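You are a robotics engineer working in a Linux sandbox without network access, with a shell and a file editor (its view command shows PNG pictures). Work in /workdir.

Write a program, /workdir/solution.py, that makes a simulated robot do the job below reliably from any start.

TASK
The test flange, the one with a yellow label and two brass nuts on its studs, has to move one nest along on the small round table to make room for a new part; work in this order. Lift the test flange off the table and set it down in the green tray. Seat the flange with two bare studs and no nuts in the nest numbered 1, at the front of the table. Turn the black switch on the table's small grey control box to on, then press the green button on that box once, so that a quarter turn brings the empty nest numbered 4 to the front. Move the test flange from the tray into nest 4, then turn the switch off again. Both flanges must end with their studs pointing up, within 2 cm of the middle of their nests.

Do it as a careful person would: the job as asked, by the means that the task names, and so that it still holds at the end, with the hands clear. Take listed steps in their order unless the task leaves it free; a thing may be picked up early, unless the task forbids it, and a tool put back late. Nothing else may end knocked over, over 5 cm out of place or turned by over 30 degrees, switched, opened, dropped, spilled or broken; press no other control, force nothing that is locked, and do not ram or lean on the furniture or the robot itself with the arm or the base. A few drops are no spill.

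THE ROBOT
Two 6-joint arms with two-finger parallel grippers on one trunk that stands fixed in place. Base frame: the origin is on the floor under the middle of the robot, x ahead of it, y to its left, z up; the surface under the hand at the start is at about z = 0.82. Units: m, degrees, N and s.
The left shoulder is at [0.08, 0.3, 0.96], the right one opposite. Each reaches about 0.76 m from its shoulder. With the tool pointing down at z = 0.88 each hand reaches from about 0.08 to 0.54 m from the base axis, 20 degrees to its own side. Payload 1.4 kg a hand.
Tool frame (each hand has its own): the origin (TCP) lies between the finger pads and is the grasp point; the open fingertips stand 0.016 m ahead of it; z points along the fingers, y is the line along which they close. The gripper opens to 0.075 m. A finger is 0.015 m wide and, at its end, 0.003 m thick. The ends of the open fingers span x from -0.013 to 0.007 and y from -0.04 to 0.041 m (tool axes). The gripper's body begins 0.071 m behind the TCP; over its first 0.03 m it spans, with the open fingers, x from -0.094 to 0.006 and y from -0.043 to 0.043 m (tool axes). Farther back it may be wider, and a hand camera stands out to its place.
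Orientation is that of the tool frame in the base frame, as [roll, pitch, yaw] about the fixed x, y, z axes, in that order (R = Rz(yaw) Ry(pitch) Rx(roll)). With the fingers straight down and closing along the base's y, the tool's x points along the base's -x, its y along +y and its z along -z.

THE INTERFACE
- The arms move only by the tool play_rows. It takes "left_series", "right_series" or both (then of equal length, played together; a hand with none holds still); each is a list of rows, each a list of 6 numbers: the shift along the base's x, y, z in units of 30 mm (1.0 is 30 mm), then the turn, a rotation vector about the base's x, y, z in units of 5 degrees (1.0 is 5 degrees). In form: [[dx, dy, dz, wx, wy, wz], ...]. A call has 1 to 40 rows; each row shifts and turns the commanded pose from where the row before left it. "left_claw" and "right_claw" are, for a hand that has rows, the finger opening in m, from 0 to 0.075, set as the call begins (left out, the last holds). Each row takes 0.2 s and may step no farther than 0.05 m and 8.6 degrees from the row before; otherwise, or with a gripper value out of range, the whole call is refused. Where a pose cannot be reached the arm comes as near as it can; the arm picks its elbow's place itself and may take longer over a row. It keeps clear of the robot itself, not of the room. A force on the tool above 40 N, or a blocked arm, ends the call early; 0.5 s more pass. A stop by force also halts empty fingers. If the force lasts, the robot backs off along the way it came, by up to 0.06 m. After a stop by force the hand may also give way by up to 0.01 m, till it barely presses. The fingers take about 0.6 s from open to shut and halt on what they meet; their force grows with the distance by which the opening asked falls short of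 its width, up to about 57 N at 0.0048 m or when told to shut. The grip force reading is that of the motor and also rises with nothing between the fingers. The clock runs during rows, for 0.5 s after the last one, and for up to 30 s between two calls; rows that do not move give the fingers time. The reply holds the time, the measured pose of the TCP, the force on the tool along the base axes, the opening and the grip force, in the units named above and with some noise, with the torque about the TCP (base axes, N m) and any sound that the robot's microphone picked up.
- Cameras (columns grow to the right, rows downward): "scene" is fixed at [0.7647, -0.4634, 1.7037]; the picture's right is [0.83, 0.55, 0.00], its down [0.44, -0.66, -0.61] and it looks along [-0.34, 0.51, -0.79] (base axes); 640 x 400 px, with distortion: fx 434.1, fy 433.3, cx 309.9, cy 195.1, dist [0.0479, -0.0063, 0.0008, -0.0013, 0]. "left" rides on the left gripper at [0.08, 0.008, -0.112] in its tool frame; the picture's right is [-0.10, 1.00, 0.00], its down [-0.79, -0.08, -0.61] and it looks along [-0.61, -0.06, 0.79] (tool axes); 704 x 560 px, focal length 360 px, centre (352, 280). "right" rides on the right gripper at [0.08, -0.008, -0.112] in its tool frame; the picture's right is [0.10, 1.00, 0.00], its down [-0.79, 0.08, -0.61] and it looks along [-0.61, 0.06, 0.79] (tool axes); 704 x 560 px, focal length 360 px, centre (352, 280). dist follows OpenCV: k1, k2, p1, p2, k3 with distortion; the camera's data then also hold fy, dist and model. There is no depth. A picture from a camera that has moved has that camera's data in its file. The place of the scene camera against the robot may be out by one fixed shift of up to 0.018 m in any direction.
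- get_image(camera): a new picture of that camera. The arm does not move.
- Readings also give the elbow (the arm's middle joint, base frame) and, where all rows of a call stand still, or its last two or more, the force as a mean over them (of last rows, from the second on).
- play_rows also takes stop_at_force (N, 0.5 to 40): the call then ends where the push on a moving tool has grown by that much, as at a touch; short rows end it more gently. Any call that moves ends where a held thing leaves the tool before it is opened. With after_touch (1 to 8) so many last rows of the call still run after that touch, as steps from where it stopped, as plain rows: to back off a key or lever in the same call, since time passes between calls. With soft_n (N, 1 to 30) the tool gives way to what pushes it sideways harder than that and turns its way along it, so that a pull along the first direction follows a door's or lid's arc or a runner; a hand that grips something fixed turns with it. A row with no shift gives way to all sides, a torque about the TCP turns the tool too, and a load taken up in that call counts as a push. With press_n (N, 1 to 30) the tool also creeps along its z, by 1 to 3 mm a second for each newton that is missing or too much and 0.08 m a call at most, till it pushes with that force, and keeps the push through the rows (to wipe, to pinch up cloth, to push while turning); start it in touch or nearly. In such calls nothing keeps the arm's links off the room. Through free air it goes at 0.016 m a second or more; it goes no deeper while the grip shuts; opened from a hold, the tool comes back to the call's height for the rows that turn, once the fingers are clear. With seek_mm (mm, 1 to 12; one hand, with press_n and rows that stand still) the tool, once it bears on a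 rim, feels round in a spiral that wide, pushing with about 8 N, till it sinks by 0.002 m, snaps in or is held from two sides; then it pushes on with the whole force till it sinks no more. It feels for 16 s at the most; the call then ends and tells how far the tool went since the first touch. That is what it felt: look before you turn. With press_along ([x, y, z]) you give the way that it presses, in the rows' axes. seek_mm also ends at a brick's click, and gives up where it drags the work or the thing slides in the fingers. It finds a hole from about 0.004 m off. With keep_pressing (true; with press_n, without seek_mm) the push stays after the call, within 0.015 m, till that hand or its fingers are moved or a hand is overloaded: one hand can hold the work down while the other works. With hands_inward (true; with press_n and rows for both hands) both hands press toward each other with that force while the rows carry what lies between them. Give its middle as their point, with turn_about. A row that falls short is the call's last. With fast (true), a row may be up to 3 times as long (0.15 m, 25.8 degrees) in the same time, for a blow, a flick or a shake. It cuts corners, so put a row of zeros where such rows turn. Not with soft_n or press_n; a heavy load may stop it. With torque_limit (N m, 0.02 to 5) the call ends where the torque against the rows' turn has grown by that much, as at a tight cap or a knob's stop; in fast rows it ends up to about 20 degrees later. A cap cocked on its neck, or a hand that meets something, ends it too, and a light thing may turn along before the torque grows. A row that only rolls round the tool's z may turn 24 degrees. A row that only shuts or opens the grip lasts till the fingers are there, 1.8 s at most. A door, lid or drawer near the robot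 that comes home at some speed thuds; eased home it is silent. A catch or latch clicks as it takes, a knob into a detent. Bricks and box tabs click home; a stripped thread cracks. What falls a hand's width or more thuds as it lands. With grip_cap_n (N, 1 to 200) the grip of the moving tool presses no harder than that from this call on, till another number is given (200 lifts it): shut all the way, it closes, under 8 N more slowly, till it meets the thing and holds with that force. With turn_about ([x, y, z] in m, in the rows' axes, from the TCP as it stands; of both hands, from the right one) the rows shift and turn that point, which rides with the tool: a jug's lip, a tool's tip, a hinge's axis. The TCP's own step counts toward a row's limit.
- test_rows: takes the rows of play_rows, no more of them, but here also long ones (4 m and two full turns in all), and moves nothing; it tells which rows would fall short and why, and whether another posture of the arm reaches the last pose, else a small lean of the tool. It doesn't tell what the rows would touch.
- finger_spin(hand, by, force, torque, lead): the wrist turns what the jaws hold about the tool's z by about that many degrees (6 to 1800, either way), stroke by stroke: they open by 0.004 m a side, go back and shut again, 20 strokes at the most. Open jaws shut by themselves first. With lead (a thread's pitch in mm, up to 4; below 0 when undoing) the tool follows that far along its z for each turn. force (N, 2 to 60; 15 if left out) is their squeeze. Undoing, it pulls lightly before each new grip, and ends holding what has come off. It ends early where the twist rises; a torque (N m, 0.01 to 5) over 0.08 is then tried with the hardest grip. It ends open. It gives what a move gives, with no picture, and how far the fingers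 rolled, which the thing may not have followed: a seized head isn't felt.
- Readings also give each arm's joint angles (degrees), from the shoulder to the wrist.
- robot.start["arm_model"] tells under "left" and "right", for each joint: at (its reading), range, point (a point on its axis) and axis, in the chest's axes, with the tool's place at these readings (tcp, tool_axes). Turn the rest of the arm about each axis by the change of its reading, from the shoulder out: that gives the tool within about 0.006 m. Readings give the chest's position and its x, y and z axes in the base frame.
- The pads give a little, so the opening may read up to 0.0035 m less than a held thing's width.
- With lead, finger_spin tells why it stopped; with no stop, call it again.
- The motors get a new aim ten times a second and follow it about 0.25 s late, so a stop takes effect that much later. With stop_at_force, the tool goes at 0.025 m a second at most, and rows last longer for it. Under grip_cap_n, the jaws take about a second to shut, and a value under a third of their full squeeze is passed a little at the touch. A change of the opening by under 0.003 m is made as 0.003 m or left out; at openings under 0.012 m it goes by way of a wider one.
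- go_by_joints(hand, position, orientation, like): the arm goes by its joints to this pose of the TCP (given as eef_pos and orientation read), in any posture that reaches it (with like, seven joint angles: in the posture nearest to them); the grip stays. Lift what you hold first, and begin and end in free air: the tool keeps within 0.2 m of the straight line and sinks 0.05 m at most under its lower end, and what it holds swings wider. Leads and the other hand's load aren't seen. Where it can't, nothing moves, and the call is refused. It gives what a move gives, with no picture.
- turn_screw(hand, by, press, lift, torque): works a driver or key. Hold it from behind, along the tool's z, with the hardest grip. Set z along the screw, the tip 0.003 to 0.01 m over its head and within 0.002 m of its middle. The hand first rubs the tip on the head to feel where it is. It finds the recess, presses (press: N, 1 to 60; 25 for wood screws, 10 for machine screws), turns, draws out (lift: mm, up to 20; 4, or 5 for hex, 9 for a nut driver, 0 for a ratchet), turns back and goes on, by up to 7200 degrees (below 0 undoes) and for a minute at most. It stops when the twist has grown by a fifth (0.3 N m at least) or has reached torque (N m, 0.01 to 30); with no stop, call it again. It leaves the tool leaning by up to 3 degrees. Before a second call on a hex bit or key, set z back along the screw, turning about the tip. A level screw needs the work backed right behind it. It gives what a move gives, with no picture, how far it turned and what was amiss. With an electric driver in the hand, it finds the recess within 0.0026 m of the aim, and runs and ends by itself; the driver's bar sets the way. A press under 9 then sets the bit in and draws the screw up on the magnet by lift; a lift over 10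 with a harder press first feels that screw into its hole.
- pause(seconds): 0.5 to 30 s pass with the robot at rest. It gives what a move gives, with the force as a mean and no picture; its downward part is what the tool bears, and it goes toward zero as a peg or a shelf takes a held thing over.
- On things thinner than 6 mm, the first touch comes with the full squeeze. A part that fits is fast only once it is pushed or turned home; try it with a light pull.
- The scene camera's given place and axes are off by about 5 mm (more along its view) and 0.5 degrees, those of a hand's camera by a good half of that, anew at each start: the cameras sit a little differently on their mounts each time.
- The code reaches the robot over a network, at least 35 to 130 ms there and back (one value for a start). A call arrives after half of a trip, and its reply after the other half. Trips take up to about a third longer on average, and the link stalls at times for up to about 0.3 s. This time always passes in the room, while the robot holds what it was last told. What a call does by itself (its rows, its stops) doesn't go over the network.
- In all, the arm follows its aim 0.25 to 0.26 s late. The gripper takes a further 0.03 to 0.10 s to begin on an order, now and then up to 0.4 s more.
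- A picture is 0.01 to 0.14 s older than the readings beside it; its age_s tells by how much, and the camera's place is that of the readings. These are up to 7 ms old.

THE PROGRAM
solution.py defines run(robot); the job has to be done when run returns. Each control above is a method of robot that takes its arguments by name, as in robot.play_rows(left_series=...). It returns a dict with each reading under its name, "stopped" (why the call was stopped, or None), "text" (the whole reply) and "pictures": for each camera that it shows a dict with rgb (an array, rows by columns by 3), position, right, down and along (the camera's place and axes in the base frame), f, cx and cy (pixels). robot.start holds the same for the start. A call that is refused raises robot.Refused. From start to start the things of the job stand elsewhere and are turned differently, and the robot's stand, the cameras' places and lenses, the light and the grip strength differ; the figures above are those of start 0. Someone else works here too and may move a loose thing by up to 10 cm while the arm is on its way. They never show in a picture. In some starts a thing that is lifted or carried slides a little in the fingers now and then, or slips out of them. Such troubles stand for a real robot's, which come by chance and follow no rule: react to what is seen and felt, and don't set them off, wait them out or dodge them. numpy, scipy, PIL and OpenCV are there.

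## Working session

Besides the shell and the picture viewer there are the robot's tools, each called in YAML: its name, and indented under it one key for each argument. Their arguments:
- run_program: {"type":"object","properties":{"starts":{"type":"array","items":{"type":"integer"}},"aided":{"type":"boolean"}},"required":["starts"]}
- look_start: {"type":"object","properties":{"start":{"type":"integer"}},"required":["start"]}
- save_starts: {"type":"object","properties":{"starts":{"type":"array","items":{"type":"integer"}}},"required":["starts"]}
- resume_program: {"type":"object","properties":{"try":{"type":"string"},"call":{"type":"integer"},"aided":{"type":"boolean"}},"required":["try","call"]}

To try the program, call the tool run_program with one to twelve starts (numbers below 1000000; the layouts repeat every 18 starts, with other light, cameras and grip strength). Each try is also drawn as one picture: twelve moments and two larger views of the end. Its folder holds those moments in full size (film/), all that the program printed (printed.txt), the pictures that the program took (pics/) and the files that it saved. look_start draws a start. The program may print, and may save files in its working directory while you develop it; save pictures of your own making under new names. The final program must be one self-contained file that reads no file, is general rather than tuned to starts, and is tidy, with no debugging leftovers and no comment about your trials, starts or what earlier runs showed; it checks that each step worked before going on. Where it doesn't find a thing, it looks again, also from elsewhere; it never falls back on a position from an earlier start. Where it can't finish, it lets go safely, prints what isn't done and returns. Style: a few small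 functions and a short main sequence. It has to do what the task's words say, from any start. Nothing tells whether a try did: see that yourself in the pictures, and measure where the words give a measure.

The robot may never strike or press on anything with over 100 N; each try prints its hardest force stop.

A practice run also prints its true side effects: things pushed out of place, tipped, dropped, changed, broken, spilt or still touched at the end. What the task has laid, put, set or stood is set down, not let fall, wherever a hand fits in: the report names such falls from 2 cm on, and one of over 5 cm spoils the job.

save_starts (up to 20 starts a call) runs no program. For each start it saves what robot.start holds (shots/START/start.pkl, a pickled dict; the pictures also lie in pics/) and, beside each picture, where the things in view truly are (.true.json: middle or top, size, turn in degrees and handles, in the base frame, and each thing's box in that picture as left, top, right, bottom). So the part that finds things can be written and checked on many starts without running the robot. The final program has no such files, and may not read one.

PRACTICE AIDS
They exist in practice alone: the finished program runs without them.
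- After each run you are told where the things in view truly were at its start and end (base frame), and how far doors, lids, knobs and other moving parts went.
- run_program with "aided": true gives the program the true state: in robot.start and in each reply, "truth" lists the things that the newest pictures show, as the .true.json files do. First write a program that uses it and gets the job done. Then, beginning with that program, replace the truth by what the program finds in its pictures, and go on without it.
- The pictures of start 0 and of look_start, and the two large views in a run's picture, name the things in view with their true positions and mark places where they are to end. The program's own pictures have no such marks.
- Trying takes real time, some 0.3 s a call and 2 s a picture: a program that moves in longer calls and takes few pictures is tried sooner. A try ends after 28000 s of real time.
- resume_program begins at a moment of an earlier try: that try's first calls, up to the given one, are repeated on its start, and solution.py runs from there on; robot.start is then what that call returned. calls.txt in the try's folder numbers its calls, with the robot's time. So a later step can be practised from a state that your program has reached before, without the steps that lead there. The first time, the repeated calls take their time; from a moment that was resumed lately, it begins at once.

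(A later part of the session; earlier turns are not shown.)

run_program:
  starts: [86,87,88,89,90,91,92,93,94,95,96,97]

```text
start 86: the program ran to its end; ended at 219 s after 126 calls; force stops 0; side effects: none; picture: runs/019_start86/film.png
truly, at the start (base frame, m): studded test flange middle [0.723, 0.068, 0.905], turned -90.0 degrees; green tray top [0.425, 0.186, 0.823], turned -74.0 degrees; bare studded flange middle [0.497, -0.065, 0.837], turned -90.0 degrees; round table nest one top [0.687, 0.025, 0.888], turned -90.0 degrees; round table power switch middle [0.631, -0.198, 0.872], turned to 0.0 degrees (shut 0.0, open 90.0); round table index button middle [0.631, -0.259, 0.865], slid to -0.0 (shut 0.0, open 0.004); round table nest four top [0.815, 0.153, 0.888], turned 180.0 degrees; green tray middle [0.425, 0.186, 0.84], turned -74.0 degrees; stud middle [0.699, -0.389, 0.841], turned 88.0 degrees; stud middle [0.711, -0.375, 0.84], turned -87.0 degrees; steel cup middle [0.71, -0.38, 0.845], turned -90.0 degrees; brass nut middle [0.723, 0.114, 0.898], turned -90.0 degrees; stud middle [0.755, -0.466, 0.827], turned 120.0 degrees; stud middle [0.741, -0.528, 0.827], turned -25.0 degrees; brass nut middle [0.723, 0.022, 0.898], turned -90.0 degrees; scale power button middle [0.836, -0.372, 0.861], slid to -0.0 (shut 0.0, open 0.004)
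truly, at the end (base frame, m): studded test flange middle [0.688, 0.025, 0.905], turned -90.0 degrees; green tray top [0.425, 0.186, 0.823], turned -74.0 degrees; bare studded flange middle [0.814, -0.103, 0.905], turned 1.0 degrees; round table nest one top [0.814, -0.103, 0.888], turned 0.0 degrees; round table power switch middle [0.631, -0.198, 0.872], turned to -0.0 degrees (shut 0.0, open 90.0); round table index button middle [0.631, -0.259, 0.865], slid to -0.0 (shut 0.0, open 0.004); round table nest four top [0.687, 0.026, 0.888], turned -90.0 degrees; green tray middle [0.425, 0.186, 0.84], turned -74.0 degrees; stud middle [0.699, -0.389, 0.841], turned 88.0 degrees; stud middle [0.711, -0.375, 0.84], turned -87.0 degrees; steel cup middle [0.71, -0.38, 0.845], turned -90.0 degrees
truly, parts that move: round table power switch turns from 0 (shut) to 90 (open) degrees: 0 at the start, 0 to 90 on the way, -0 at the end; round table index button slides from 0 (shut) to 4 (open) mm: -0 at the start, -0 to 4 on the way, -0 at the end; scale power button slides from 0 (shut) to 4 (open) mm: -0 at the start, -0 to -0 on the way, -0 at the end; small round table turns from 0 (shut) to 360 (open) degrees: -0 at the start, -0 to 89.7 on the way, 89.7 at the end; scale tare button slides from 0 (shut) to 4 (open) mm: -0 at the start, -0 to -0 on the way, -0 at the end

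start 87: the program ran to its end; ended at 254 s after 150 calls; force stops 0; side effects: none; picture: runs/019_start87/film.png
truly, at the start (base frame, m): studded test flange middle [0.636, -0.028, 0.905], turned -90.0 degrees; green tray top [0.465, 0.075, 0.823], turned 176.0 degrees; bare studded flange middle [0.433, -0.122, 0.837], turned -90.0 degrees; round table nest one top [0.637, -0.025, 0.888], turned -90.0 degrees; round table power switch middle [0.581, -0.248, 0.872], turned to 0.0 degrees (shut 0.0, open 90.0); round table index button middle [0.581, -0.309, 0.865], slid to -0.0 (shut 0.0, open 0.004); round table nest four top [0.765, 0.103, 0.888], turned 180.0 degrees; green tray middle [0.465, 0.075, 0.84], turned 176.0 degrees; stud middle [0.661, -0.425, 0.84], turned -87.0 degrees; stud middle [0.649, -0.439, 0.841], turned 88.0 degrees; steel cup middle [0.66, -0.43, 0.845], turned -90.0 degrees; brass nut middle [0.636, -0.074, 0.898], turned -90.0 degrees; brass nut middle [0.636, 0.018, 0.898], turned -90.0 degrees; stud middle [0.705, -0.516, 0.827], turned 120.0 degrees; steel flange middle [0.765, -0.15, 0.891], turned 0.0 degrees; scale power button middle [0.786, -0.422, 0.861], slid to -0.0 (shut 0.0, open 0.004)
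truly, at the end (base frame, m): studded test flange middle [0.637, -0.029, 0.905], turned -89.0 degrees; green tray top [0.465, 0.075, 0.823], turned 176.0 degrees; bare studded flange middle [0.765, -0.155, 0.905], turned 2.0 degrees; round table nest one top [0.764, -0.153, 0.888], turned 0.0 degrees; round table power switch middle [0.581, -0.248, 0.872], turned to -0.0 degrees (shut 0.0, open 90.0); round table index button middle [0.581, -0.309, 0.865], slid to -0.0 (shut 0.0, open 0.004); round table nest four top [0.637, -0.024, 0.888], turned -90.0 degrees; green tray middle [0.465, 0.075, 0.84], turned 176.0 degrees; stud middle [0.649, -0.439, 0.841], turned 88.0 degrees; stud middle [0.661, -0.425, 0.84], turned -87.0 degrees; steel cup middle [0.66, -0.43, 0.845], turned -90.0 degrees; brass nut middle [0.638, -0.075, 0.898], turned -89.0 degrees; brass nut middle [0.637, 0.017, 0.898], turned -89.0 degrees
truly, parts that move: round table power switch turns from 0 (shut) to 90 (open) degrees: 0 at the start, 0 to 90 on the way, -0 at the end; round table index button slides from 0 (shut) to 4 (open) mm: -0 at the start, -0 to 4 on the way, -0 at the end; scale power button slides from 0 (shut) to 4 (open) mm: -0 at the start, -0 to -0 on the way, -0 at the end; small round table turns from 0 (shut) to 360 (open) degrees: -0 at the start, -0 to 89.7 on the way, 89.7 at the end; scale tare button slides from 0 (shut) to 4 (open) mm: -0 at the start, -0 to -0 on the way, -0 at the end

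start 88: the program ran to its end; ended at 222 s after 139 calls; force stops 0; side effects: none; picture: runs/019_start88/film.png
truly, at the start (base frame, m): studded test flange middle [0.59, 0.023, 0.905], turned -90.0 degrees; green tray top [0.334, 0.158, 0.823], turned 19.0 degrees; bare studded flange middle [0.421, -0.11, 0.837], turned -90.0 degrees; round table nest one top [0.587, 0.025, 0.888], turned -90.0 degrees; round table power switch middle [0.531, -0.198, 0.872], turned to 0.0 degrees (shut 0.0, open 90.0); round table index button middle [0.531, -0.259, 0.865], slid to -0.0 (shut 0.0, open 0.004); round table nest four top [0.715, 0.153, 0.888], turned 180.0 degrees; green tray middle [0.334, 0.158, 0.84], turned 19.0 degrees; stud middle [0.611, -0.375, 0.84], turned -87.0 degrees; stud middle [0.599, -0.389, 0.841], turned 88.0 degrees; steel cup middle [0.61, -0.38, 0.845], turned -90.0 degrees; brass nut middle [0.59, 0.069, 0.898], turned -90.0 degrees; brass nut middle [0.59, -0.023, 0.898], turned -90.0 degrees; stud middle [0.641, -0.528, 0.827], turned -25.0 degrees; scale power button middle [0.736, -0.372, 0.861], slid to -0.0 (shut 0.0, open 0.004); scale tare button middle [0.736, -0.418, 0.861], slid to -0.0 (shut 0.0, open 0.004)
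truly, at the end (base frame, m): studded test flange middle [0.586, 0.026, 0.905], turned -91.0 degrees; bare studded flange middle [0.715, -0.104, 0.905], turned 5.0 degrees; round table nest one top [0.714, -0.103, 0.888], turned 0.0 degrees; round table power switch middle [0.531, -0.198, 0.872], turned to 0.0 degrees (shut 0.0, open 90.0); round table index button middle [0.531, -0.259, 0.865], slid to -0.0 (shut 0.0, open 0.004); round table nest four top [0.587, 0.026, 0.888], turned -90.0 degrees; green tray middle [0.334, 0.158, 0.84], turned 19.0 degrees; stud middle [0.599, -0.389, 0.841], turned 88.0 degrees; stud middle [0.611, -0.375, 0.84], turned -87.0 degrees; steel cup middle [0.61, -0.38, 0.845], turned -90.0 degrees; brass nut middle [0.586, 0.072, 0.898], turned -85.0 degrees; stud middle [0.655, -0.466, 0.827], turned 120.0 degrees; stud middle [0.641, -0.528, 0.827], turned -25.0 degrees; brass nut middle [0.585, -0.02, 0.898], turned -91.0 degrees; scale power button middle [0.736, -0.372, 0.861], slid to -0.0 (shut 0.0, open 0.004); blackened flange middle [0.716, 0.153, 0.891], turned 180.0 degrees
truly, parts that move: round table power switch turns from 0 (shut) to 90 (open) degrees: 0 at the start, 0 to 89.9 on the way, 0 at the end; round table index button slides from 0 (shut) to 4 (open) mm: -0 at the start, -0 to 4 on the way, -0 at the end; scale power button slides from 0 (shut) to 4 (open) mm: -0 at the start, -0 to -0 on the way, -0 at the end; scale tare button slides from 0 (shut) to 4 (open) mm: -0 at the start, -0 to -0 on the way, -0 at the end; small round table turns from 0 (shut) to 360 (open) degrees: -0 at the start, -0 to 89.7 on the way, 89.7 at the end

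start 89: the program ran to its end; ended at 227 s after 125 calls; force stops 0; side effects: none; picture: runs/019_start89/film.png
truly, at the start (base frame, m): studded test flange middle [0.716, -0.012, 0.905], turned -90.0 degrees; green tray top [0.491, 0.188, 0.823], turned 65.0 degrees; bare studded flange middle [0.487, -0.074, 0.837], turned -90.0 degrees; round table nest one top [0.687, 0.025, 0.888], turned -90.0 degrees; round table power switch middle [0.631, -0.198, 0.872], turned to 0.0 degrees (shut 0.0, open 90.0); round table index button middle [0.631, -0.259, 0.865], slid to -0.0 (shut 0.0, open 0.004); round table nest four top [0.815, 0.153, 0.888], turned 180.0 degrees; green tray middle [0.491, 0.188, 0.84], turned 65.0 degrees; stud middle [0.688, -0.38, 0.831], turned 175.0 degrees; stud middle [0.703, -0.38, 0.831], turned -5.0 degrees; stud middle [0.699, -0.389, 0.841], turned 88.0 degrees; stud middle [0.711, -0.375, 0.84], turned -87.0 degrees; steel cup middle [0.71, -0.38, 0.845], turned -90.0 degrees; stud middle [0.717, -0.38, 0.831], turned 175.0 degrees; brass nut middle [0.716, -0.058, 0.898], turned -90.0 degrees; stud middle [0.755, -0.466, 0.827], turned 120.0 degrees
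truly, at the end (base frame, m): studded test flange middle [0.69, 0.024, 0.905], turned -91.0 degrees; green tray top [0.491, 0.188, 0.823], turned 65.0 degrees; bare studded flange middle [0.815, -0.101, 0.905], turned 1.0 degrees; round table nest one top [0.814, -0.103, 0.888], turned 0.0 degrees; round table power switch middle [0.631, -0.198, 0.872], turned to -0.0 degrees (shut 0.0, open 90.0); round table index button middle [0.631, -0.259, 0.865], slid to -0.0 (shut 0.0, open 0.004); round table nest four top [0.687, 0.026, 0.888], turned -90.0 degrees; green tray middle [0.491, 0.188, 0.84], turned 65.0 degrees; stud middle [0.688, -0.38, 0.831], turned 175.0 degrees; stud middle [0.699, -0.389, 0.841], turned 88.0 degrees; stud middle [0.711, -0.375, 0.84], turned -87.0 degrees; stud middle [0.703, -0.38, 0.831], turned -5.0 degrees; steel cup middle [0.71, -0.38, 0.845], turned -90.0 degrees; stud middle [0.717, -0.38, 0.831], turned 175.0 degrees
truly, parts that move: round table power switch turns from 0 (shut) to 90 (open) degrees: 0 at the start, 0 to 90 on the way, -0 at the end; round table index button slides from 0 (shut) to 4 (open) mm: -0 at the start, -0 to 4 on the way, -0 at the end; small round table turns from 0 (shut) to 360 (open) degrees: -0 at the start, -0 to 89.7 on the way, 89.7 at the end; scale power button slides from 0 (shut) to 4 (open) mm: -0 at the start, -0 to -0 on the way, -0 at the end

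start 90: the program ran to its end; ended at 233 s after 143 calls; force stops 0; side effects: none; picture: runs/019_start90/film.png
truly, at the start (base frame, m): studded test flange middle [0.583, -0.026, 0.905], turned -90.0 degrees; green tray top [0.403, 0.234, 0.823], turned -134.0 degrees; bare studded flange middle [0.391, -0.163, 0.837], turned -90.0 degrees; round table nest one top [0.587, -0.025, 0.888], turned -90.0 degrees; round table power switch middle [0.531, -0.248, 0.872], turned to 0.0 degrees (shut 0.0, open 90.0); round table index button middle [0.531, -0.309, 0.865], slid to -0.0 (shut 0.0, open 0.004); round table nest four top [0.715, 0.103, 0.888], turned -180.0 degrees; green tray middle [0.403, 0.234, 0.84], turned -134.0 degrees; stud middle [0.588, -0.43, 0.831], turned 175.0 degrees; stud middle [0.611, -0.425, 0.84], turned -87.0 degrees; stud middle [0.599, -0.439, 0.841], turned 88.0 degrees; steel cup middle [0.61, -0.43, 0.845], turned -90.0 degrees; brass nut middle [0.583, -0.072, 0.898], turned -90.0 degrees; brass nut middle [0.583, 0.02, 0.898], turned -90.0 degrees; stud middle [0.655, -0.516, 0.827], turned 120.0 degrees; steel flange middle [0.715, -0.15, 0.891], turned 0.0 degrees
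truly, at the end (base frame, m): studded test flange middle [0.586, -0.025, 0.905], turned -94.0 degrees; green tray top [0.403, 0.234, 0.823], turned -134.0 degrees; bare studded flange middle [0.712, -0.154, 0.905], turned 2.0 degrees; round table nest one top [0.714, -0.153, 0.888], turned 0.0 degrees; round table power switch middle [0.531, -0.248, 0.872], turned to -0.0 degrees (shut 0.0, open 90.0); round table index button middle [0.531, -0.309, 0.865], slid to -0.0 (shut 0.0, open 0.004); round table nest four top [0.587, -0.024, 0.888], turned -90.0 degrees; green tray middle [0.403, 0.234, 0.84], turned -134.0 degrees; stud middle [0.588, -0.43, 0.831], turned 175.0 degrees; stud middle [0.611, -0.425, 0.84], turned -87.0 degrees; stud middle [0.599, -0.439, 0.841], turned 88.0 degrees; steel cup middle [0.61, -0.43, 0.845], turned -90.0 degrees; brass nut middle [0.583, -0.071, 0.898], turned -94.0 degrees; stud middle [0.655, -0.516, 0.827], turned 120.0 degrees; brass nut middle [0.589, 0.021, 0.898], turned -93.0 degrees; stud middle [0.641, -0.578, 0.827], turned -25.0 degrees
truly, parts that move: round table power switch turns from 0 (shut) to 90 (open) degrees: 0 at the start, 0 to 90 on the way, -0 at the end; round table index button slides from 0 (shut) to 4 (open) mm: -0 at the start, -0 to 4 on the way, -0 at the end; scale power button slides from 0 (shut) to 4 (open) mm: -0 at the start, -0 to -0 on the way, -0 at the end; small round table turns from 0 (shut) to 360 (open) degrees: 0 at the start, 0 to 89.7 on the way, 89.7 at the end

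start 91: the program ran to its end; ended at 213 s after 126 calls; force stops 0; side effects: none; picture: runs/019_start91/film.png
truly, at the start (base frame, m): studded test flange middle [0.688, 0.03, 0.905], turned -90.0 degrees; green tray top [0.456, 0.172, 0.823], turned 40.0 degrees; bare studded flange middle [0.465, -0.113, 0.837], turned -90.0 degrees; round table nest one top [0.687, 0.025, 0.888], turned -90.0 degrees; round table power switch middle [0.631, -0.198, 0.872], turned to 0.0 degrees (shut 0.0, open 90.0); round table index button middle [0.631, -0.259, 0.865], slid to -0.0 (shut 0.0, open 0.004); round table nest four top [0.815, 0.153, 0.888], turned 180.0 degrees; green tray middle [0.456, 0.172, 0.84], turned 40.0 degrees; stud middle [0.688, -0.38, 0.831], turned 175.0 degrees; stud middle [0.703, -0.38, 0.831], turned -5.0 degrees; stud middle [0.699, -0.389, 0.841], turned 88.0 degrees; stud middle [0.711, -0.375, 0.84], turned -87.0 degrees; steel cup middle [0.71, -0.38, 0.845], turned -90.0 degrees; stud middle [0.717, -0.38, 0.831], turned 175.0 degrees; stud middle [0.732, -0.38, 0.831], turned -5.0 degrees; brass nut middle [0.688, 0.076, 0.898], turned -90.0 degrees
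truly, at the end (base frame, m): studded test flange middle [0.689, 0.023, 0.905], turned -91.0 degrees; green tray top [0.456, 0.172, 0.823], turned 40.0 degrees; bare studded flange middle [0.813, -0.1, 0.905], turned 0.0 degrees; round table nest one top [0.814, -0.103, 0.888], turned 0.0 degrees; round table power switch middle [0.631, -0.198, 0.872], turned to 0.1 degrees (shut 0.0, open 90.0); round table index button middle [0.631, -0.259, 0.865], slid to -0.0 (shut 0.0, open 0.004); round table nest four top [0.687, 0.026, 0.888], turned -90.0 degrees; green tray middle [0.456, 0.172, 0.84], turned 40.0 degrees; stud middle [0.688, -0.38, 0.831], turned 175.0 degrees; stud middle [0.699, -0.389, 0.841], turned 88.0 degrees; stud middle [0.711, -0.375, 0.84], turned -87.0 degrees; stud middle [0.703, -0.38, 0.831], turned -5.0 degrees; steel cup middle [0.71, -0.38, 0.845], turned -90.0 degrees; stud middle [0.717, -0.38, 0.831], turned 175.0 degrees
truly, parts that move: round table power switch turns from 0 (shut) to 90 (open) degrees: 0 at the start, 0 to 90 on the way, 0.1 at the end; round table index button slides from 0 (shut) to 4 (open) mm: -0 at the start, -0 to 4 on the way, -0 at the end; small round table turns from 0 (shut) to 360 (open) degrees: -0 at the start, -0 to 89.7 on the way, 89.7 at the end; scale power button slides from 0 (shut) to 4 (open) mm: -0 at the start, -0 to -0 on the way, -0 at the end

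start 92: the program ran to its end; ended at 208 s after 124 calls; force stops 0; side effects: none; picture: runs/019_start92/film.png
truly, at the start (base frame, m): studded test flange middle [0.663, -0.012, 0.905], turned -90.0 degrees; green tray top [0.426, 0.214, 0.823], turned -141.0 degrees; bare studded flange middle [0.462, -0.095, 0.837], turned -90.0 degrees; round table nest one top [0.637, 0.025, 0.888], turned -90.0 degrees; round table power switch middle [0.581, -0.198, 0.872], turned to 0.0 degrees (shut 0.0, open 90.0); round table index button middle [0.581, -0.259, 0.865], slid to -0.0 (shut 0.0, open 0.004); round table nest four top [0.765, 0.153, 0.888], turned 180.0 degrees; green tray middle [0.426, 0.214, 0.84], turned -141.0 degrees; stud middle [0.638, -0.38, 0.831], turned 175.0 degrees; stud middle [0.661, -0.375, 0.84], turned -87.0 degrees; stud middle [0.649, -0.389, 0.841], turned 88.0 degrees; steel cup middle [0.66, -0.38, 0.845], turned -90.0 degrees; stud middle [0.667, -0.38, 0.831], turned 175.0 degrees; stud middle [0.682, -0.38, 0.831], turned -5.0 degrees; stud middle [0.705, -0.466, 0.827], turned 120.0 degrees; brass nut middle [0.663, -0.058, 0.898], turned -90.0 degrees
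truly, at the end (base frame, m): studded test flange middle [0.637, 0.027, 0.905], turned -90.0 degrees; green tray top [0.426, 0.214, 0.823], turned -141.0 degrees; bare studded flange middle [0.767, -0.105, 0.905], turned 5.0 degrees; round table nest one top [0.764, -0.103, 0.888], turned 0.0 degrees; round table power switch middle [0.581, -0.198, 0.872], turned to -0.0 degrees (shut 0.0, open 90.0); round table index button middle [0.581, -0.259, 0.865], slid to -0.0 (shut 0.0, open 0.004); round table nest four top [0.637, 0.026, 0.888], turned -90.0 degrees; green tray middle [0.426, 0.214, 0.84], turned -141.0 degrees; stud middle [0.638, -0.38, 0.831], turned 175.0 degrees; stud middle [0.649, -0.389, 0.841], turned 88.0 degrees; stud middle [0.661, -0.375, 0.84], turned -87.0 degrees; steel cup middle [0.66, -0.38, 0.845], turned -90.0 degrees; stud middle [0.667, -0.38, 0.831], turned 175.0 degrees; stud middle [0.682, -0.38, 0.831], turned -5.0 degrees; brass nut middle [0.638, 0.073, 0.898], turned -90.0 degrees; stud middle [0.705, -0.466, 0.827], turned 120.0 degrees
truly, parts that move: round table power switch turns from 0 (shut) to 90 (open) degrees: 0 at the start, 0 to 90 on the way, -0 at the end; round table index button slides from 0 (shut) to 4 (open) mm: -0 at the start, -0 to 4 on the way, -0 at the end; small round table turns from 0 (shut) to 360 (open) degrees: -0 at the start, -0 to 89.7 on the way, 89.7 at the end; scale power button slides from 0 (shut) to 4 (open) mm: -0 at the start, -0 to -0 on the way, -0 at the end

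start 93: the program ran to its end; ended at 247 s after 157 calls; force stops 0; side effects: none; picture: runs/019_start93/film.png
truly, at the start (base frame, m): studded test flange middle [0.663, -0.012, 0.905], turned -90.0 degrees; green tray top [0.452, 0.187, 0.823], turned 137.0 degrees; bare studded flange middle [0.44, -0.068, 0.837], turned -90.0 degrees; round table nest one top [0.637, 0.025, 0.888], turned -90.0 degrees; round table power switch middle [0.581, -0.198, 0.872], turned to 0.0 degrees (shut 0.0, open 90.0); round table index button middle [0.581, -0.259, 0.865], slid to -0.0 (shut 0.0, open 0.004); round table nest four top [0.765, 0.153, 0.888], turned 180.0 degrees; green tray middle [0.452, 0.187, 0.84], turned 137.0 degrees; stud middle [0.649, -0.389, 0.841], turned 88.0 degrees; steel cup middle [0.66, -0.38, 0.845], turned -90.0 degrees; stud middle [0.705, -0.466, 0.827], turned 120.0 degrees; brass nut middle [0.663, -0.058, 0.898], turned -90.0 degrees; brass nut middle [0.663, 0.034, 0.898], turned -90.0 degrees; stud middle [0.691, -0.528, 0.827], turned -25.0 degrees; scale power button middle [0.786, -0.372, 0.861], slid to -0.0 (shut 0.0, open 0.004); scale tare button middle [0.786, -0.418, 0.861], slid to -0.0 (shut 0.0, open 0.004)
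truly, at the end (base frame, m): studded test flange middle [0.636, 0.024, 0.905], turned -91.0 degrees; green tray top [0.452, 0.187, 0.823], turned 137.0 degrees; bare studded flange middle [0.767, -0.103, 0.905], turned 2.0 degrees; round table nest one top [0.764, -0.103, 0.888], turned 0.0 degrees; round table power switch middle [0.581, -0.198, 0.872], turned to -0.0 degrees (shut 0.0, open 90.0); round table index button middle [0.581, -0.259, 0.865], slid to -0.0 (shut 0.0, open 0.004); round table nest four top [0.637, 0.026, 0.888], turned -90.0 degrees; green tray middle [0.452, 0.187, 0.84], turned 137.0 degrees; stud middle [0.649, -0.389, 0.841], turned 88.0 degrees; steel cup middle [0.66, -0.38, 0.845], turned -90.0 degrees; brass nut middle [0.637, 0.07, 0.898], turned -85.0 degrees; stud middle [0.705, -0.466, 0.827], turned 120.0 degrees; stud middle [0.691, -0.528, 0.827], turned -25.0 degrees; brass nut middle [0.635, -0.022, 0.898], turned -91.0 degrees
truly, parts that move: round table power switch turns from 0 (shut) to 90 (open) degrees: 0 at the start, 0 to 89.6 on the way, -0 at the end; round table index button slides from 0 (shut) to 4 (open) mm: -0 at the start, -0 to 4 on the way, -0 at the end; scale power button slides from 0 (shut) to 4 (open) mm: -0 at the start, -0 to -0 on the way, -0 at the end; scale tare button slides from 0 (shut) to 4 (open) mm: -0 at the start, -0 to -0 on the way, -0 at the end; small round table turns from 0 (shut) to 360 (open) degrees: -0 at the start, -0 to 89.7 on the way, 89.7 at the end

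start 94: the program ran to its end; ended at 220 s after 127 calls; force stops 0; side effects: none; picture: runs/019_start94/film.png
truly, at the start (base frame, m): studded test flange middle [0.611, -0.009, 0.905], turned -90.0 degrees; green tray top [0.443, 0.335, 0.823], turned 9.0 degrees; bare studded flange middle [0.421, -0.114, 0.837], turned -90.0 degrees; round table nest one top [0.637, 0.025, 0.888], turned -90.0 degrees; round table power switch middle [0.581, -0.198, 0.872], turned to 0.0 degrees (shut 0.0, open 90.0); round table index button middle [0.581, -0.259, 0.865], slid to -0.0 (shut 0.0, open 0.004); round table nest four top [0.765, 0.153, 0.888], turned 180.0 degrees; green tray middle [0.443, 0.335, 0.84], turned 9.0 degrees; stud middle [0.661, -0.375, 0.84], turned -87.0 degrees; stud middle [0.649, -0.389, 0.841], turned 88.0 degrees; steel cup middle [0.66, -0.38, 0.845], turned -90.0 degrees; brass nut middle [0.611, -0.055, 0.898], turned -90.0 degrees; brass nut middle [0.611, 0.037, 0.898], turned -90.0 degrees; stud middle [0.705, -0.466, 0.827], turned 120.0 degrees; stud middle [0.691, -0.528, 0.827], turned -25.0 degrees; scale power button middle [0.786, -0.372, 0.861], slid to -0.0 (shut 0.0, open 0.004)
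truly, at the end (base frame, m): studded test flange middle [0.638, 0.025, 0.905], turned -92.0 degrees; green tray top [0.443, 0.335, 0.823], turned 9.0 degrees; bare studded flange middle [0.767, -0.103, 0.905], turned 0.0 degrees; round table nest one top [0.764, -0.103, 0.888], turned 0.0 degrees; round table power switch middle [0.581, -0.198, 0.872], turned to -0.0 degrees (shut 0.0, open 90.0); round table index button middle [0.581, -0.259, 0.865], slid to -0.0 (shut 0.0, open 0.004); round table nest four top [0.637, 0.026, 0.888], turned -90.0 degrees; green tray middle [0.443, 0.335, 0.84], turned 9.0 degrees; stud middle [0.649, -0.389, 0.841], turned 88.0 degrees; stud middle [0.661, -0.375, 0.84], turned -87.0 degrees; steel cup middle [0.66, -0.38, 0.845], turned -90.0 degrees; brass nut middle [0.639, 0.07, 0.898], turned -91.0 degrees; stud middle [0.705, -0.466, 0.827], turned 120.0 degrees; stud middle [0.691, -0.528, 0.827], turned -25.0 degrees
truly, parts that move: round table power switch turns from 0 (shut) to 90 (open) degrees: 0 at the start, 0 to 89.5 on the way, -0 at the end; round table index button slides from 0 (shut) to 4 (open) mm: -0 at the start, -0 to 4 on the way, -0 at the end; scale power button slides from 0 (shut) to 4 (open) mm: -0 at the start, -0 to -0 on the way, -0 at the end; small round table turns from 0 (shut) to 360 (open) degrees: -0 at the start, -0 to 89.7 on the way, 89.7 at the end; scale tare button slides from 0 (shut) to 4 (open) mm: -0 at the start, -0 to -0 on the way, -0 at the end

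start 95: the program ran to its end; ended at 226 s after 130 calls; force stops 0; side effects: none; picture: runs/019_start95/film.png
truly, at the start (base frame, m): studded test flange middle [0.684, 0.023, 0.905], turned -90.0 degrees; green tray top [0.451, 0.16, 0.823], turned -94.0 degrees; bare studded flange middle [0.493, -0.066, 0.837], turned -90.0 degrees; round table nest one top [0.687, 0.025, 0.888], turned -90.0 degrees; round table power switch middle [0.631, -0.198, 0.872], turned to 0.0 degrees (shut 0.0, open 90.0); round table index button middle [0.631, -0.259, 0.865], slid to -0.0 (shut 0.0, open 0.004); round table nest four top [0.815, 0.153, 0.888], turned -180.0 degrees; green tray middle [0.451, 0.16, 0.84], turned -94.0 degrees; stud middle [0.688, -0.38, 0.831], turned 175.0 degrees; stud middle [0.703, -0.38, 0.831], turned -5.0 degrees; stud middle [0.699, -0.389, 0.841], turned 88.0 degrees; stud middle [0.711, -0.375, 0.84], turned -87.0 degrees; steel cup middle [0.71, -0.38, 0.845], turned -90.0 degrees; brass nut middle [0.684, 0.069, 0.898], turned -90.0 degrees; brass nut middle [0.685, -0.023, 0.898], turned -90.0 degrees; stud middle [0.755, -0.466, 0.827], turned 120.0 degrees
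truly, at the end (base frame, m): studded test flange middle [0.689, 0.025, 0.905], turned -91.0 degrees; green tray top [0.451, 0.16, 0.823], turned -94.0 degrees; bare studded flange middle [0.815, -0.103, 0.905], turned 2.0 degrees; round table nest one top [0.814, -0.103, 0.888], turned 0.0 degrees; round table power switch middle [0.631, -0.198, 0.872], turned to 0.5 degrees (shut 0.0, open 90.0); round table index button middle [0.631, -0.259, 0.865], slid to -0.0 (shut 0.0, open 0.004); round table nest four top [0.687, 0.026, 0.888], turned -90.0 degrees; green tray middle [0.451, 0.16, 0.84], turned -94.0 degrees; stud middle [0.688, -0.38, 0.831], turned 175.0 degrees; stud middle [0.699, -0.389, 0.841], turned 88.0 degrees; stud middle [0.711, -0.375, 0.84], turned -87.0 degrees; stud middle [0.703, -0.38, 0.831], turned -5.0 degrees; steel cup middle [0.71, -0.38, 0.845], turned -90.0 degrees
truly, parts that move: round table power switch turns from 0 (shut) to 90 (open) degrees: 0 at the start, 0 to 90 on the way, 0.5 at the end; round table index button slides from 0 (shut) to 4 (open) mm: -0 at the start, -0 to 4 on the way, -0 at the end; small round table turns from 0 (shut) to 360 (open) degrees: 0 at the start, 0 to 89.7 on the way, 89.7 at the end; scale power button slides from 0 (shut) to 4 (open) mm: -0 at the start, -0 to -0 on the way, -0 at the end

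start 96: the program ran to its end; ended at 211 s after 128 calls; force stops 0; side effects: none; picture: runs/019_start96/film.png
truly, at the start (base frame, m): studded test flange middle [0.637, 0.028, 0.905], turned -90.0 degrees; green tray top [0.468, 0.335, 0.823], turned -72.0 degrees; bare studded flange middle [0.427, -0.115, 0.837], turned -90.0 degrees; round table nest one top [0.637, 0.025, 0.888], turned -90.0 degrees; round table power switch middle [0.581, -0.198, 0.872], turned to 0.0 degrees (shut 0.0, open 90.0); round table index button middle [0.581, -0.259, 0.865], slid to -0.0 (shut 0.0, open 0.004); round table nest four top [0.765, 0.153, 0.888], turned 180.0 degrees; green tray middle [0.468, 0.335, 0.84], turned -72.0 degrees; stud middle [0.661, -0.375, 0.84], turned -87.0 degrees; stud middle [0.649, -0.389, 0.841], turned 88.0 degrees; steel cup middle [0.66, -0.38, 0.845], turned -90.0 degrees; brass nut middle [0.637, 0.074, 0.898], turned -90.0 degrees; stud middle [0.705, -0.466, 0.827], turned 120.0 degrees; brass nut middle [0.637, -0.018, 0.898], turned -90.0 degrees; stud middle [0.691, -0.528, 0.827], turned -25.0 degrees; scale power button middle [0.786, -0.372, 0.861], slid to -0.0 (shut 0.0, open 0.004)
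truly, at the end (base frame, m): studded test flange middle [0.634, 0.027, 0.905], turned -92.0 degrees; green tray top [0.468, 0.335, 0.823], turned -72.0 degrees; bare studded flange middle [0.766, -0.104, 0.905], turned 1.0 degrees; round table nest one top [0.764, -0.103, 0.888], turned 0.0 degrees; round table power switch middle [0.581, -0.198, 0.872], turned to 0.8 degrees (shut 0.0, open 90.0); round table index button middle [0.581, -0.259, 0.865], slid to -0.0 (shut 0.0, open 0.004); round table nest four top [0.637, 0.026, 0.888], turned -90.0 degrees; green tray middle [0.468, 0.335, 0.84], turned -72.0 degrees; stud middle [0.649, -0.389, 0.841], turned 88.0 degrees; stud middle [0.661, -0.375, 0.84], turned -87.0 degrees; steel cup middle [0.66, -0.38, 0.845], turned -90.0 degrees; brass nut middle [0.635, 0.073, 0.898], turned -92.0 degrees; stud middle [0.705, -0.466, 0.827], turned 120.0 degrees
truly, parts that move: round table power switch turns from 0 (shut) to 90 (open) degrees: 0 at the start, 0 to 90 on the way, 0.8 at the end; round table index button slides from 0 (shut) to 4 (open) mm: -0 at the start, -0 to 4 on the way, -0 at the end; scale power button slides from 0 (shut) to 4 (open) mm: -0 at the start, -0 to -0 on the way, -0 at the end; scale tare button slides from 0 (shut) to 4 (open) mm: -0 at the start, -0 to -0 on the way, -0 at the end; small round table turns from 0 (shut) to 360 (open) degrees: -0 at the start, -0 to 89.7 on the way, 89.7 at the end

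start 97: the program ran to its end; ended at 198 s after 123 calls; force stops 0; side effects: none; picture: runs/019_start97/film.png
truly, at the start (base frame, m): studded test flange middle [0.586, 0.03, 0.905], turned -90.0 degrees; green tray top [0.32, 0.159, 0.823], turned 110.0 degrees; bare studded flange middle [0.419, -0.074, 0.837], turned -90.0 degrees; round table nest one top [0.587, 0.025, 0.888], turned -90.0 degrees; round table power switch middle [0.531, -0.198, 0.872], turned to 0.0 degrees (shut 0.0, open 90.0); round table index button middle [0.531, -0.259, 0.865], slid to -0.0 (shut 0.0, open 0.004); round table nest four top [0.715, 0.153, 0.888], turned 180.0 degrees; green tray middle [0.32, 0.159, 0.84], turned 110.0 degrees; steel cup middle [0.61, -0.38, 0.845], turned -90.0 degrees; brass nut middle [0.586, 0.076, 0.898], turned -90.0 degrees; brass nut middle [0.586, -0.016, 0.898], turned -90.0 degrees; stud middle [0.641, -0.528, 0.827], turned -25.0 degrees; rusty flange middle [0.758, 0.328, 0.827], turned -93.0 degrees; stud middle [0.69, -0.518, 0.827], turned -170.0 degrees; steel flange middle [0.715, -0.1, 0.891], turned 0.0 degrees; steel flange middle [0.757, 0.45, 0.827], turned -86.0 degrees
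truly, at the end (base frame, m): studded test flange middle [0.586, 0.026, 0.905], turned -92.0 degrees; green tray top [0.321, 0.159, 0.823], turned 110.0 degrees; bare studded flange middle [0.717, -0.106, 0.905], turned 2.0 degrees; round table nest one top [0.714, -0.103, 0.888], turned 0.0 degrees; round table power switch middle [0.531, -0.198, 0.872], turned to -0.0 degrees (shut 0.0, open 90.0); round table index button middle [0.531, -0.259, 0.865], slid to -0.0 (shut 0.0, open 0.004); round table nest four top [0.587, 0.026, 0.888], turned -90.0 degrees; green tray middle [0.321, 0.159, 0.84], turned 110.0 degrees; stud middle [0.599, -0.389, 0.841], turned 88.0 degrees; stud middle [0.611, -0.375, 0.84], turned -87.0 degrees; steel cup middle [0.61, -0.38, 0.845], turned -90.0 degrees; brass nut middle [0.587, 0.072, 0.898], turned -92.0 degrees; stud middle [0.655, -0.466, 0.827], turned 120.0 degrees; stud middle [0.641, -0.528, 0.827], turned -25.0 degrees; brass nut middle [0.584, -0.02, 0.898], turned -92.0 degrees; scale power button middle [0.736, -0.372, 0.861], slid to -0.0 (shut 0.0, open 0.004)
truly, parts that move: round table power switch turns from 0 (shut) to 90 (open) degrees: 0 at the start, 0 to 90 on the way, -0 at the end; round table index button slides from 0 (shut) to 4 (open) mm: -0 at the start, -0 to 4 on the way, -0 at the end; small round table turns from 0 (shut) to 360 (open) degrees: -0 at the start, -0 to 89.7 on the way, 89.7 at the end; scale power button slides from 0 (shut) to 4 (open) mm: -0 at the start, -0 to -0 on the way, -0 at the end; scale tare button slides from 0 (shut) to 4 (open) mm: -0 at the start, -0 to -0 on the way, -0 at the end; scale pan slides from 0 (shut) to 8 (open) mm: -0 at the start, -0 to -0 on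 the way, -0 at the end
```

```bash
cd /workdir/runs; ls 019_start93 019_start93/film; head -5 019_start93/calls.txt | cut -c1-250; for d in 019_*; do echo "$d printed=$(wc -c < $d/printed.txt) go_by_joints=$(grep -c go_by_joints $d/calls.txt) notes: $(grep -i 'left the tool\|stopped\|refused\|reach\|thud' $d/calls.txt | cut -c1-170 | tr '\n' '|')"; done; md5sum ../solution.py
```

```text
019_start93:
calls.txt
film
film.png
pics
printed.txt
solution.py

019_start93/film:
00_0s.png
01_25s.png
02_41s.png
03_61s.png
04_80s.png
05_96s.png
06_108s.png
07_128s.png
08_155s.png
09_187s.png
10_222s.png
11_247s.png
1 2.5 s play_rows
2 4.9 s play_rows
3 5.0 s get_image
4 8.6 s play_rows
5 9.4 s play_rows
019_start86 printed=0 go_by_joints=0 notes: 
019_start87 printed=0 go_by_joints=1 notes: 
019_start88 printed=0 go_by_joints=0 notes: 
019_start89 printed=0 go_by_joints=0 notes: 
019_start90 printed=0 go_by_joints=0 notes: 
019_start91 printed=0 go_by_joints=0 notes: 
019_start92 printed=0 go_by_joints=0 notes: 
019_start93 printed=0 go_by_joints=0 notes: 
019_start94 printed=0 go_by_joints=0 notes: 
019_start95 printed=0 go_by_joints=0 notes: 
019_start96 printed=0 go_by_joints=0 notes: 
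019_start97 printed=0 go_by_joints=0 notes: 
dfeedf34e56ce74f90f3f57e9943683e  ../solution.py
```

View /workdir/runs/019_start93/film.png

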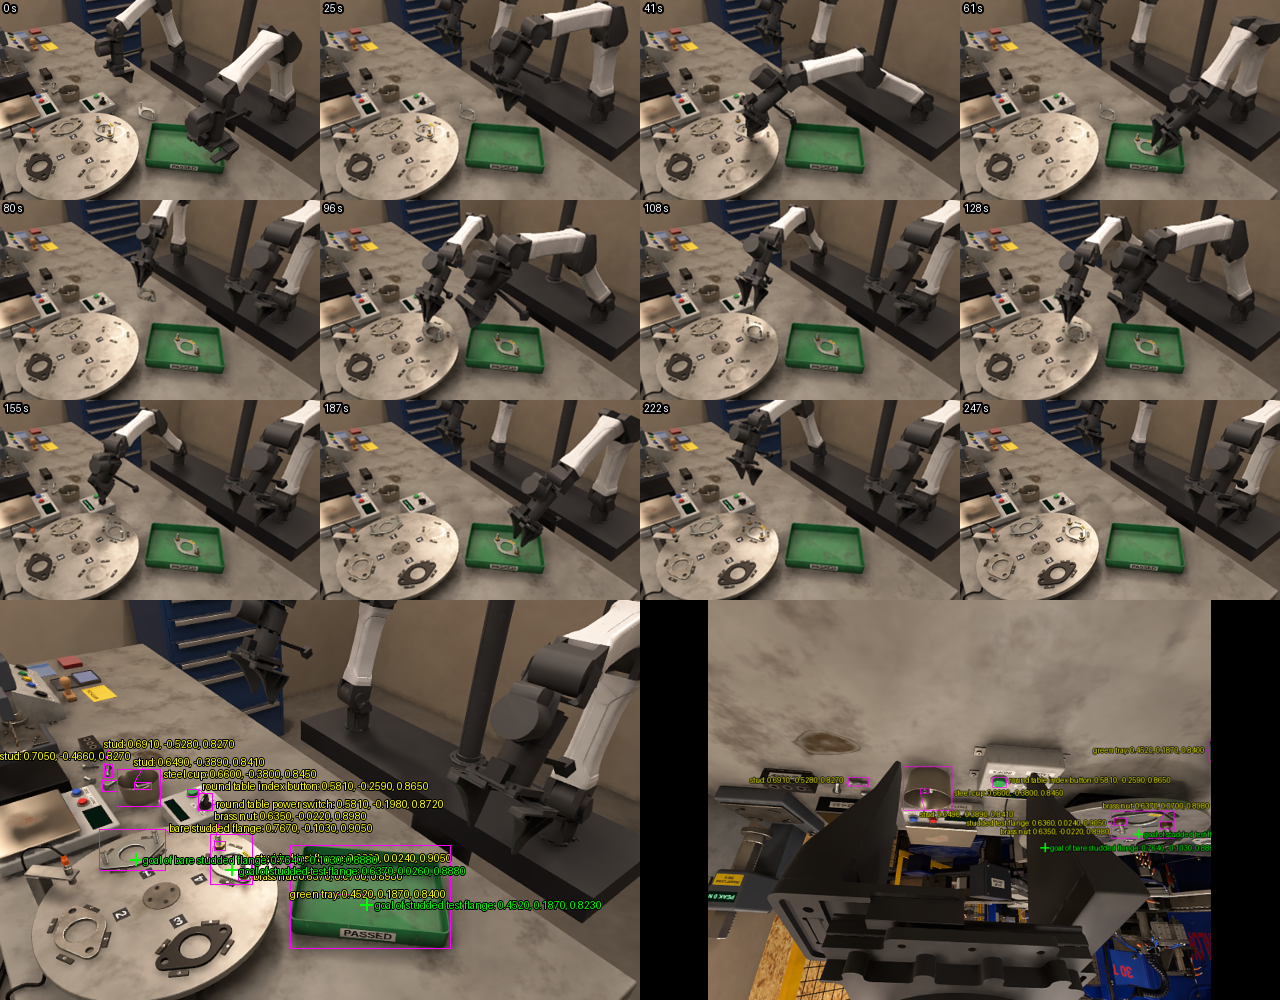

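View /workdir/runs/019_start87/film.png

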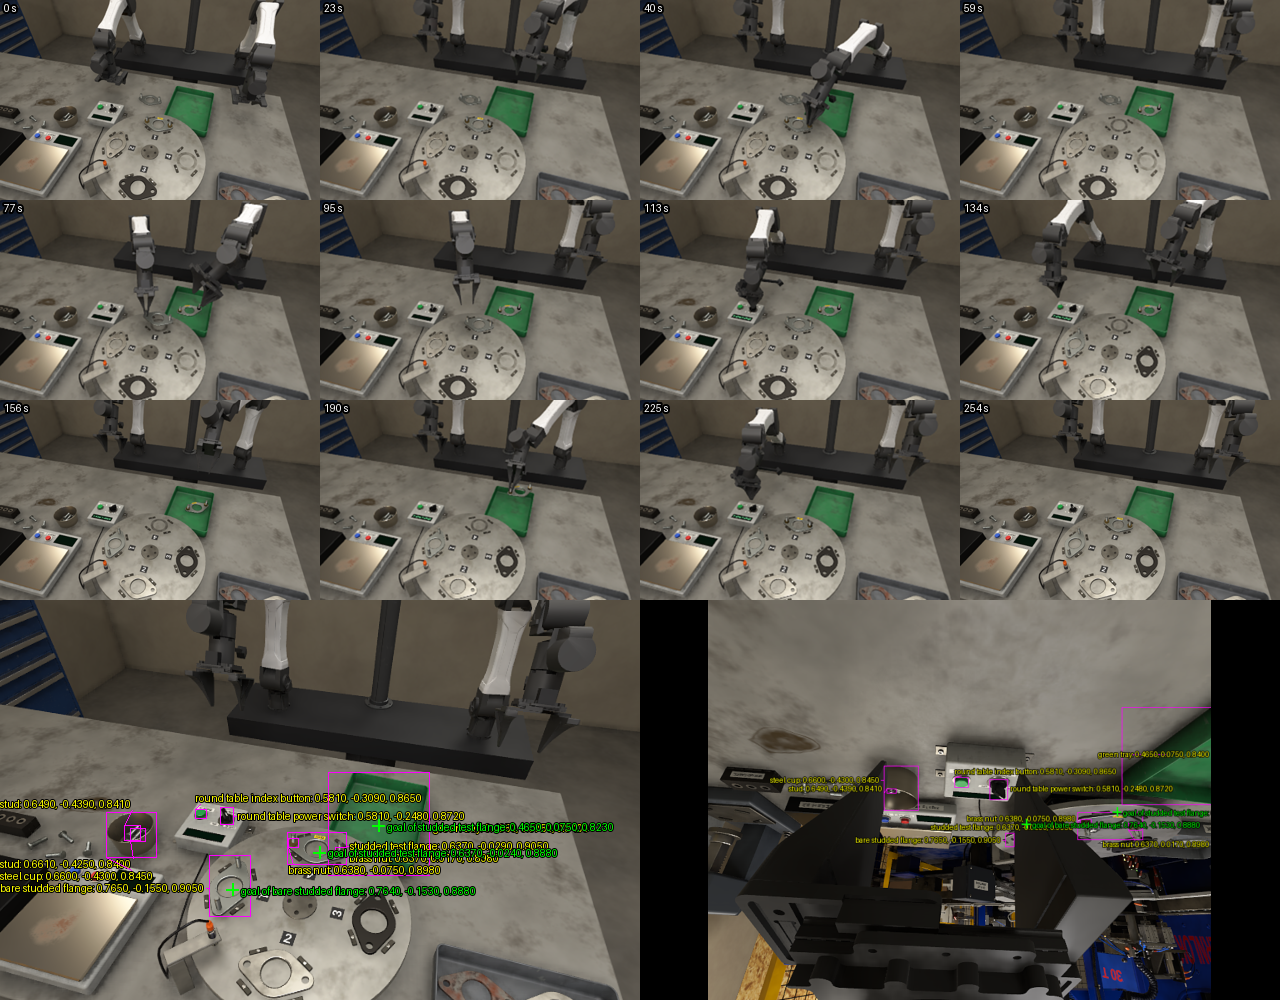

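```bash
cd /workdir/runs; grep -n -B8 -A6 go_by_joints 019_start87/calls.txt | tr '\n' ';'; echo; for d in 019_*; do echo "$d $(ls $d/pics | grep png | grep -v '^000' | sed -E 's/^[0-9]+_(.).*/\1/' | tr -d '\n')"; done; ls 019_start87/pics | grep png | tr '\n' ' '; python3 - <<'E'
from PIL import Image, ImageDraw
import glob
# one moment per try with the test flange in the tray
ims=[]
for d in sorted(glob.glob('/workdir/runs/019_*')):
    f=sorted(glob.glob(d+'/film/*.png'))[6]; im=Image.open(f).convert('RGB').resize((426,266)); ImageDraw.Draw(im).text((4,14),d[-2:]+' '+f.split('_')[-1],fill='yellow'); ims.append(im)
S=Image.new('RGB',(426*3,266*4))
for i,im in enumerate(ims): S.paste(im,(i%3*426,i//3*266))
S.save('/workdir/v/mid019.png')
E
```

```text
89-89 141.0 s play_rows;90-90 141.8 s play_rows;91-91 141.8 s get_image;92-92 145.1 s play_rows;93-93 146.2 s play_rows;94-94 147.0 s play_rows;95-95 148.4 s play_rows;96-96 151.3 s play_rows;97:97 152.2 s go_by_joints;98-98 153.9 s play_rows;99-99 155.3 s play_rows;100-100 156.1 s play_rows;101-101 156.1 s get_image;102-102 156.5 s get_image;103-103 168.3 s play_rows;
019_start86 slrlllrlrrrrrllrlrrrs
019_start87 slrlllrlrrrrrlllsllrlrrrsr
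019_start88 slrllllrlrrrrrllrlrrrslr
019_start89 slrlllrlrrrrrllrlrrrsl
019_start90 slrlllrrrlrrrrrllrlrrrsr
019_start91 slrlllrlrrrrrllrlrrrs
019_start92 slrlllrlrrrrrllrlrrrs
019_start93 slrlllrlrrlrrrrrllrlrrrs
019_start94 slrlllrlrrrrrllrlrrrsl
019_start95 slrlllrllrrrrrllrlrrrs
019_start96 slrlllrlrrrrrllrlrrrsl
019_start97 slrlllrlrrrrrllrlrrrs
000_left.png 000_right.png 000_scene.png 003_scene.png 006_left.png 010_right.png 015_left.png 035_left.png 045_left.png 050_right.png 062_left.png 074_right.png 079_right.png 083_right.png 094_right.png 097_right.png 106_left.png 111_left.png 122_left.png 123_scene.png 127_left.png 131_left.png 141_right.png 155_left.png 159_right.png 163_right.png 172_right.png 174_scene.png 177_right.png 
```

View /workdir/v/mid019.png

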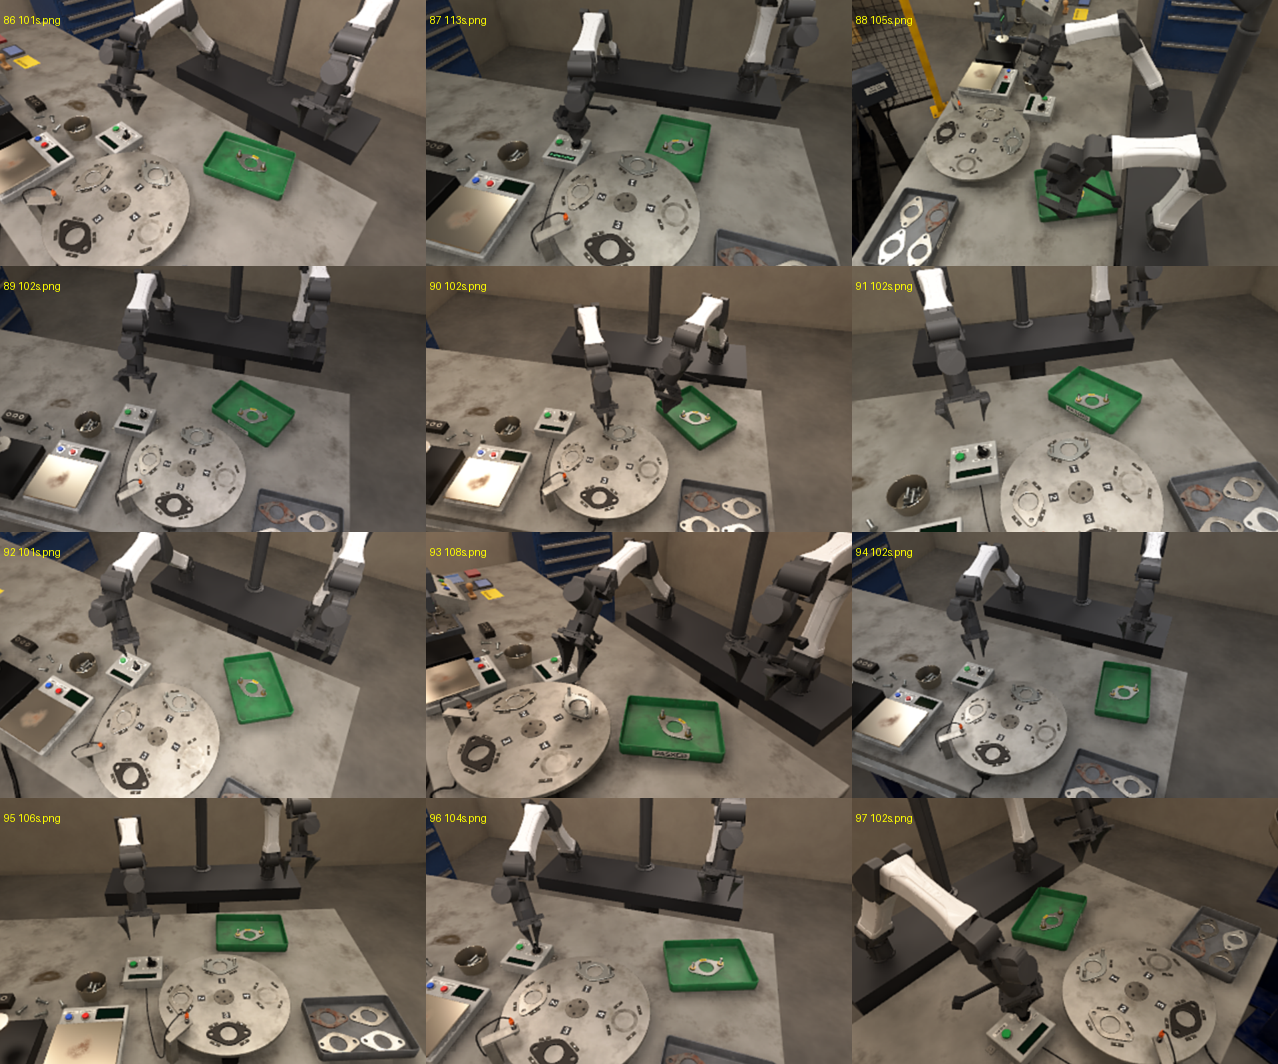

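```bash
cd /workdir/runs; for s in 88 90; do ls 019_start$s/pics | grep png | tr '\n' ' '; echo; done; sed -n 8,45p 019_start88/calls.txt | sed 's/ s play_rows//' | tr '\n' ';'; echo; sed -n 38,75p 019_start90/calls.txt | sed 's/ s play_rows//' | tr '\n' ';'; python3 - <<'E'
from PIL import Image, ImageDraw
import glob
def pics(s,a,b): return [(s,f) for f in sorted(glob.glob(f'/workdir/runs/019_start{s}/pics/*.png')) if '/000_' not in f][a:b]
L=pics(88,3,7)+pics(90,6,10)+pics(87,14,16)+pics(87,17,19)
S=Image.new('RGB',(352*4,280*3))
for i,(s,f) in enumerate(L):
    im=Image.open(f).convert('RGB').rotate(180).resize((352,280)); ImageDraw.Draw(im).text((4,4),f"{s} {f.split('/')[-1]}",fill='yellow'); S.paste(im,(i%4*352,i//4*280))
S.save('/workdir/v/a.png')
E
```

```text
000_left.png 000_right.png 000_scene.png 003_scene.png 006_left.png 010_right.png 015_left.png 019_left.png 033_left.png 044_left.png 049_right.png 061_left.png 074_right.png 079_right.png 083_right.png 095_right.png 099_right.png 107_left.png 112_left.png 123_right.png 136_left.png 141_right.png 144_right.png 155_right.png 157_scene.png 160_left.png 165_right.png 
000_left.png 000_right.png 000_scene.png 003_scene.png 006_left.png 010_right.png 015_left.png 029_left.png 039_left.png 044_right.png 055_right.png 059_right.png 070_left.png 083_right.png 088_right.png 092_right.png 103_right.png 107_right.png 115_left.png 120_left.png 130_right.png 144_left.png 149_right.png 152_right.png 162_right.png 164_scene.png 167_right.png 
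8 13.9;9 13.9 s get_image;10 23.5;11 25.4;12 26.2;13 26.2 s get_image;14 32.1;15 32.8;16 32.9 s get_image;17 34.9;18 36.1;19 37.4;20 38.8;21 39.5;22 40.3;23 41.0;24 42.4;25 43.9;26 47.5;27 48.3;28 48.3 s get_image;29 50.0;30 51.3;31 52.3;32 53.5;33 54.4;34 55.7;35 57.1;36 57.8;37 57.9 s get_image;38 61.1;39 64.3;40 65.0;41 65.1 s get_image;42 67.2;43 68.4;44 69.1;45 70.6;
38 60.7;39 62.0;40 62.8;41 64.2;42 65.6;43 67.0;44 67.9;45 68.8;46 68.8 s get_image;47 77.0;48 77.8;49 77.9 s get_image;50 79.8;51 81.0;52 82.0;53 83.6;54 86.2;55 88.6;56 91.8;57 92.7;58 92.8 s get_image;59 95.2;60 96.2;61 97.0;62 97.8;63 99.0;64 102.3;65 103.1;66 104.5;67 105.9;68 106.7;69 106.8 s get_image;70 111.3;71 114.5;72 115.3;73 115.4 s get_image;74 118.7;75 119.5;
```

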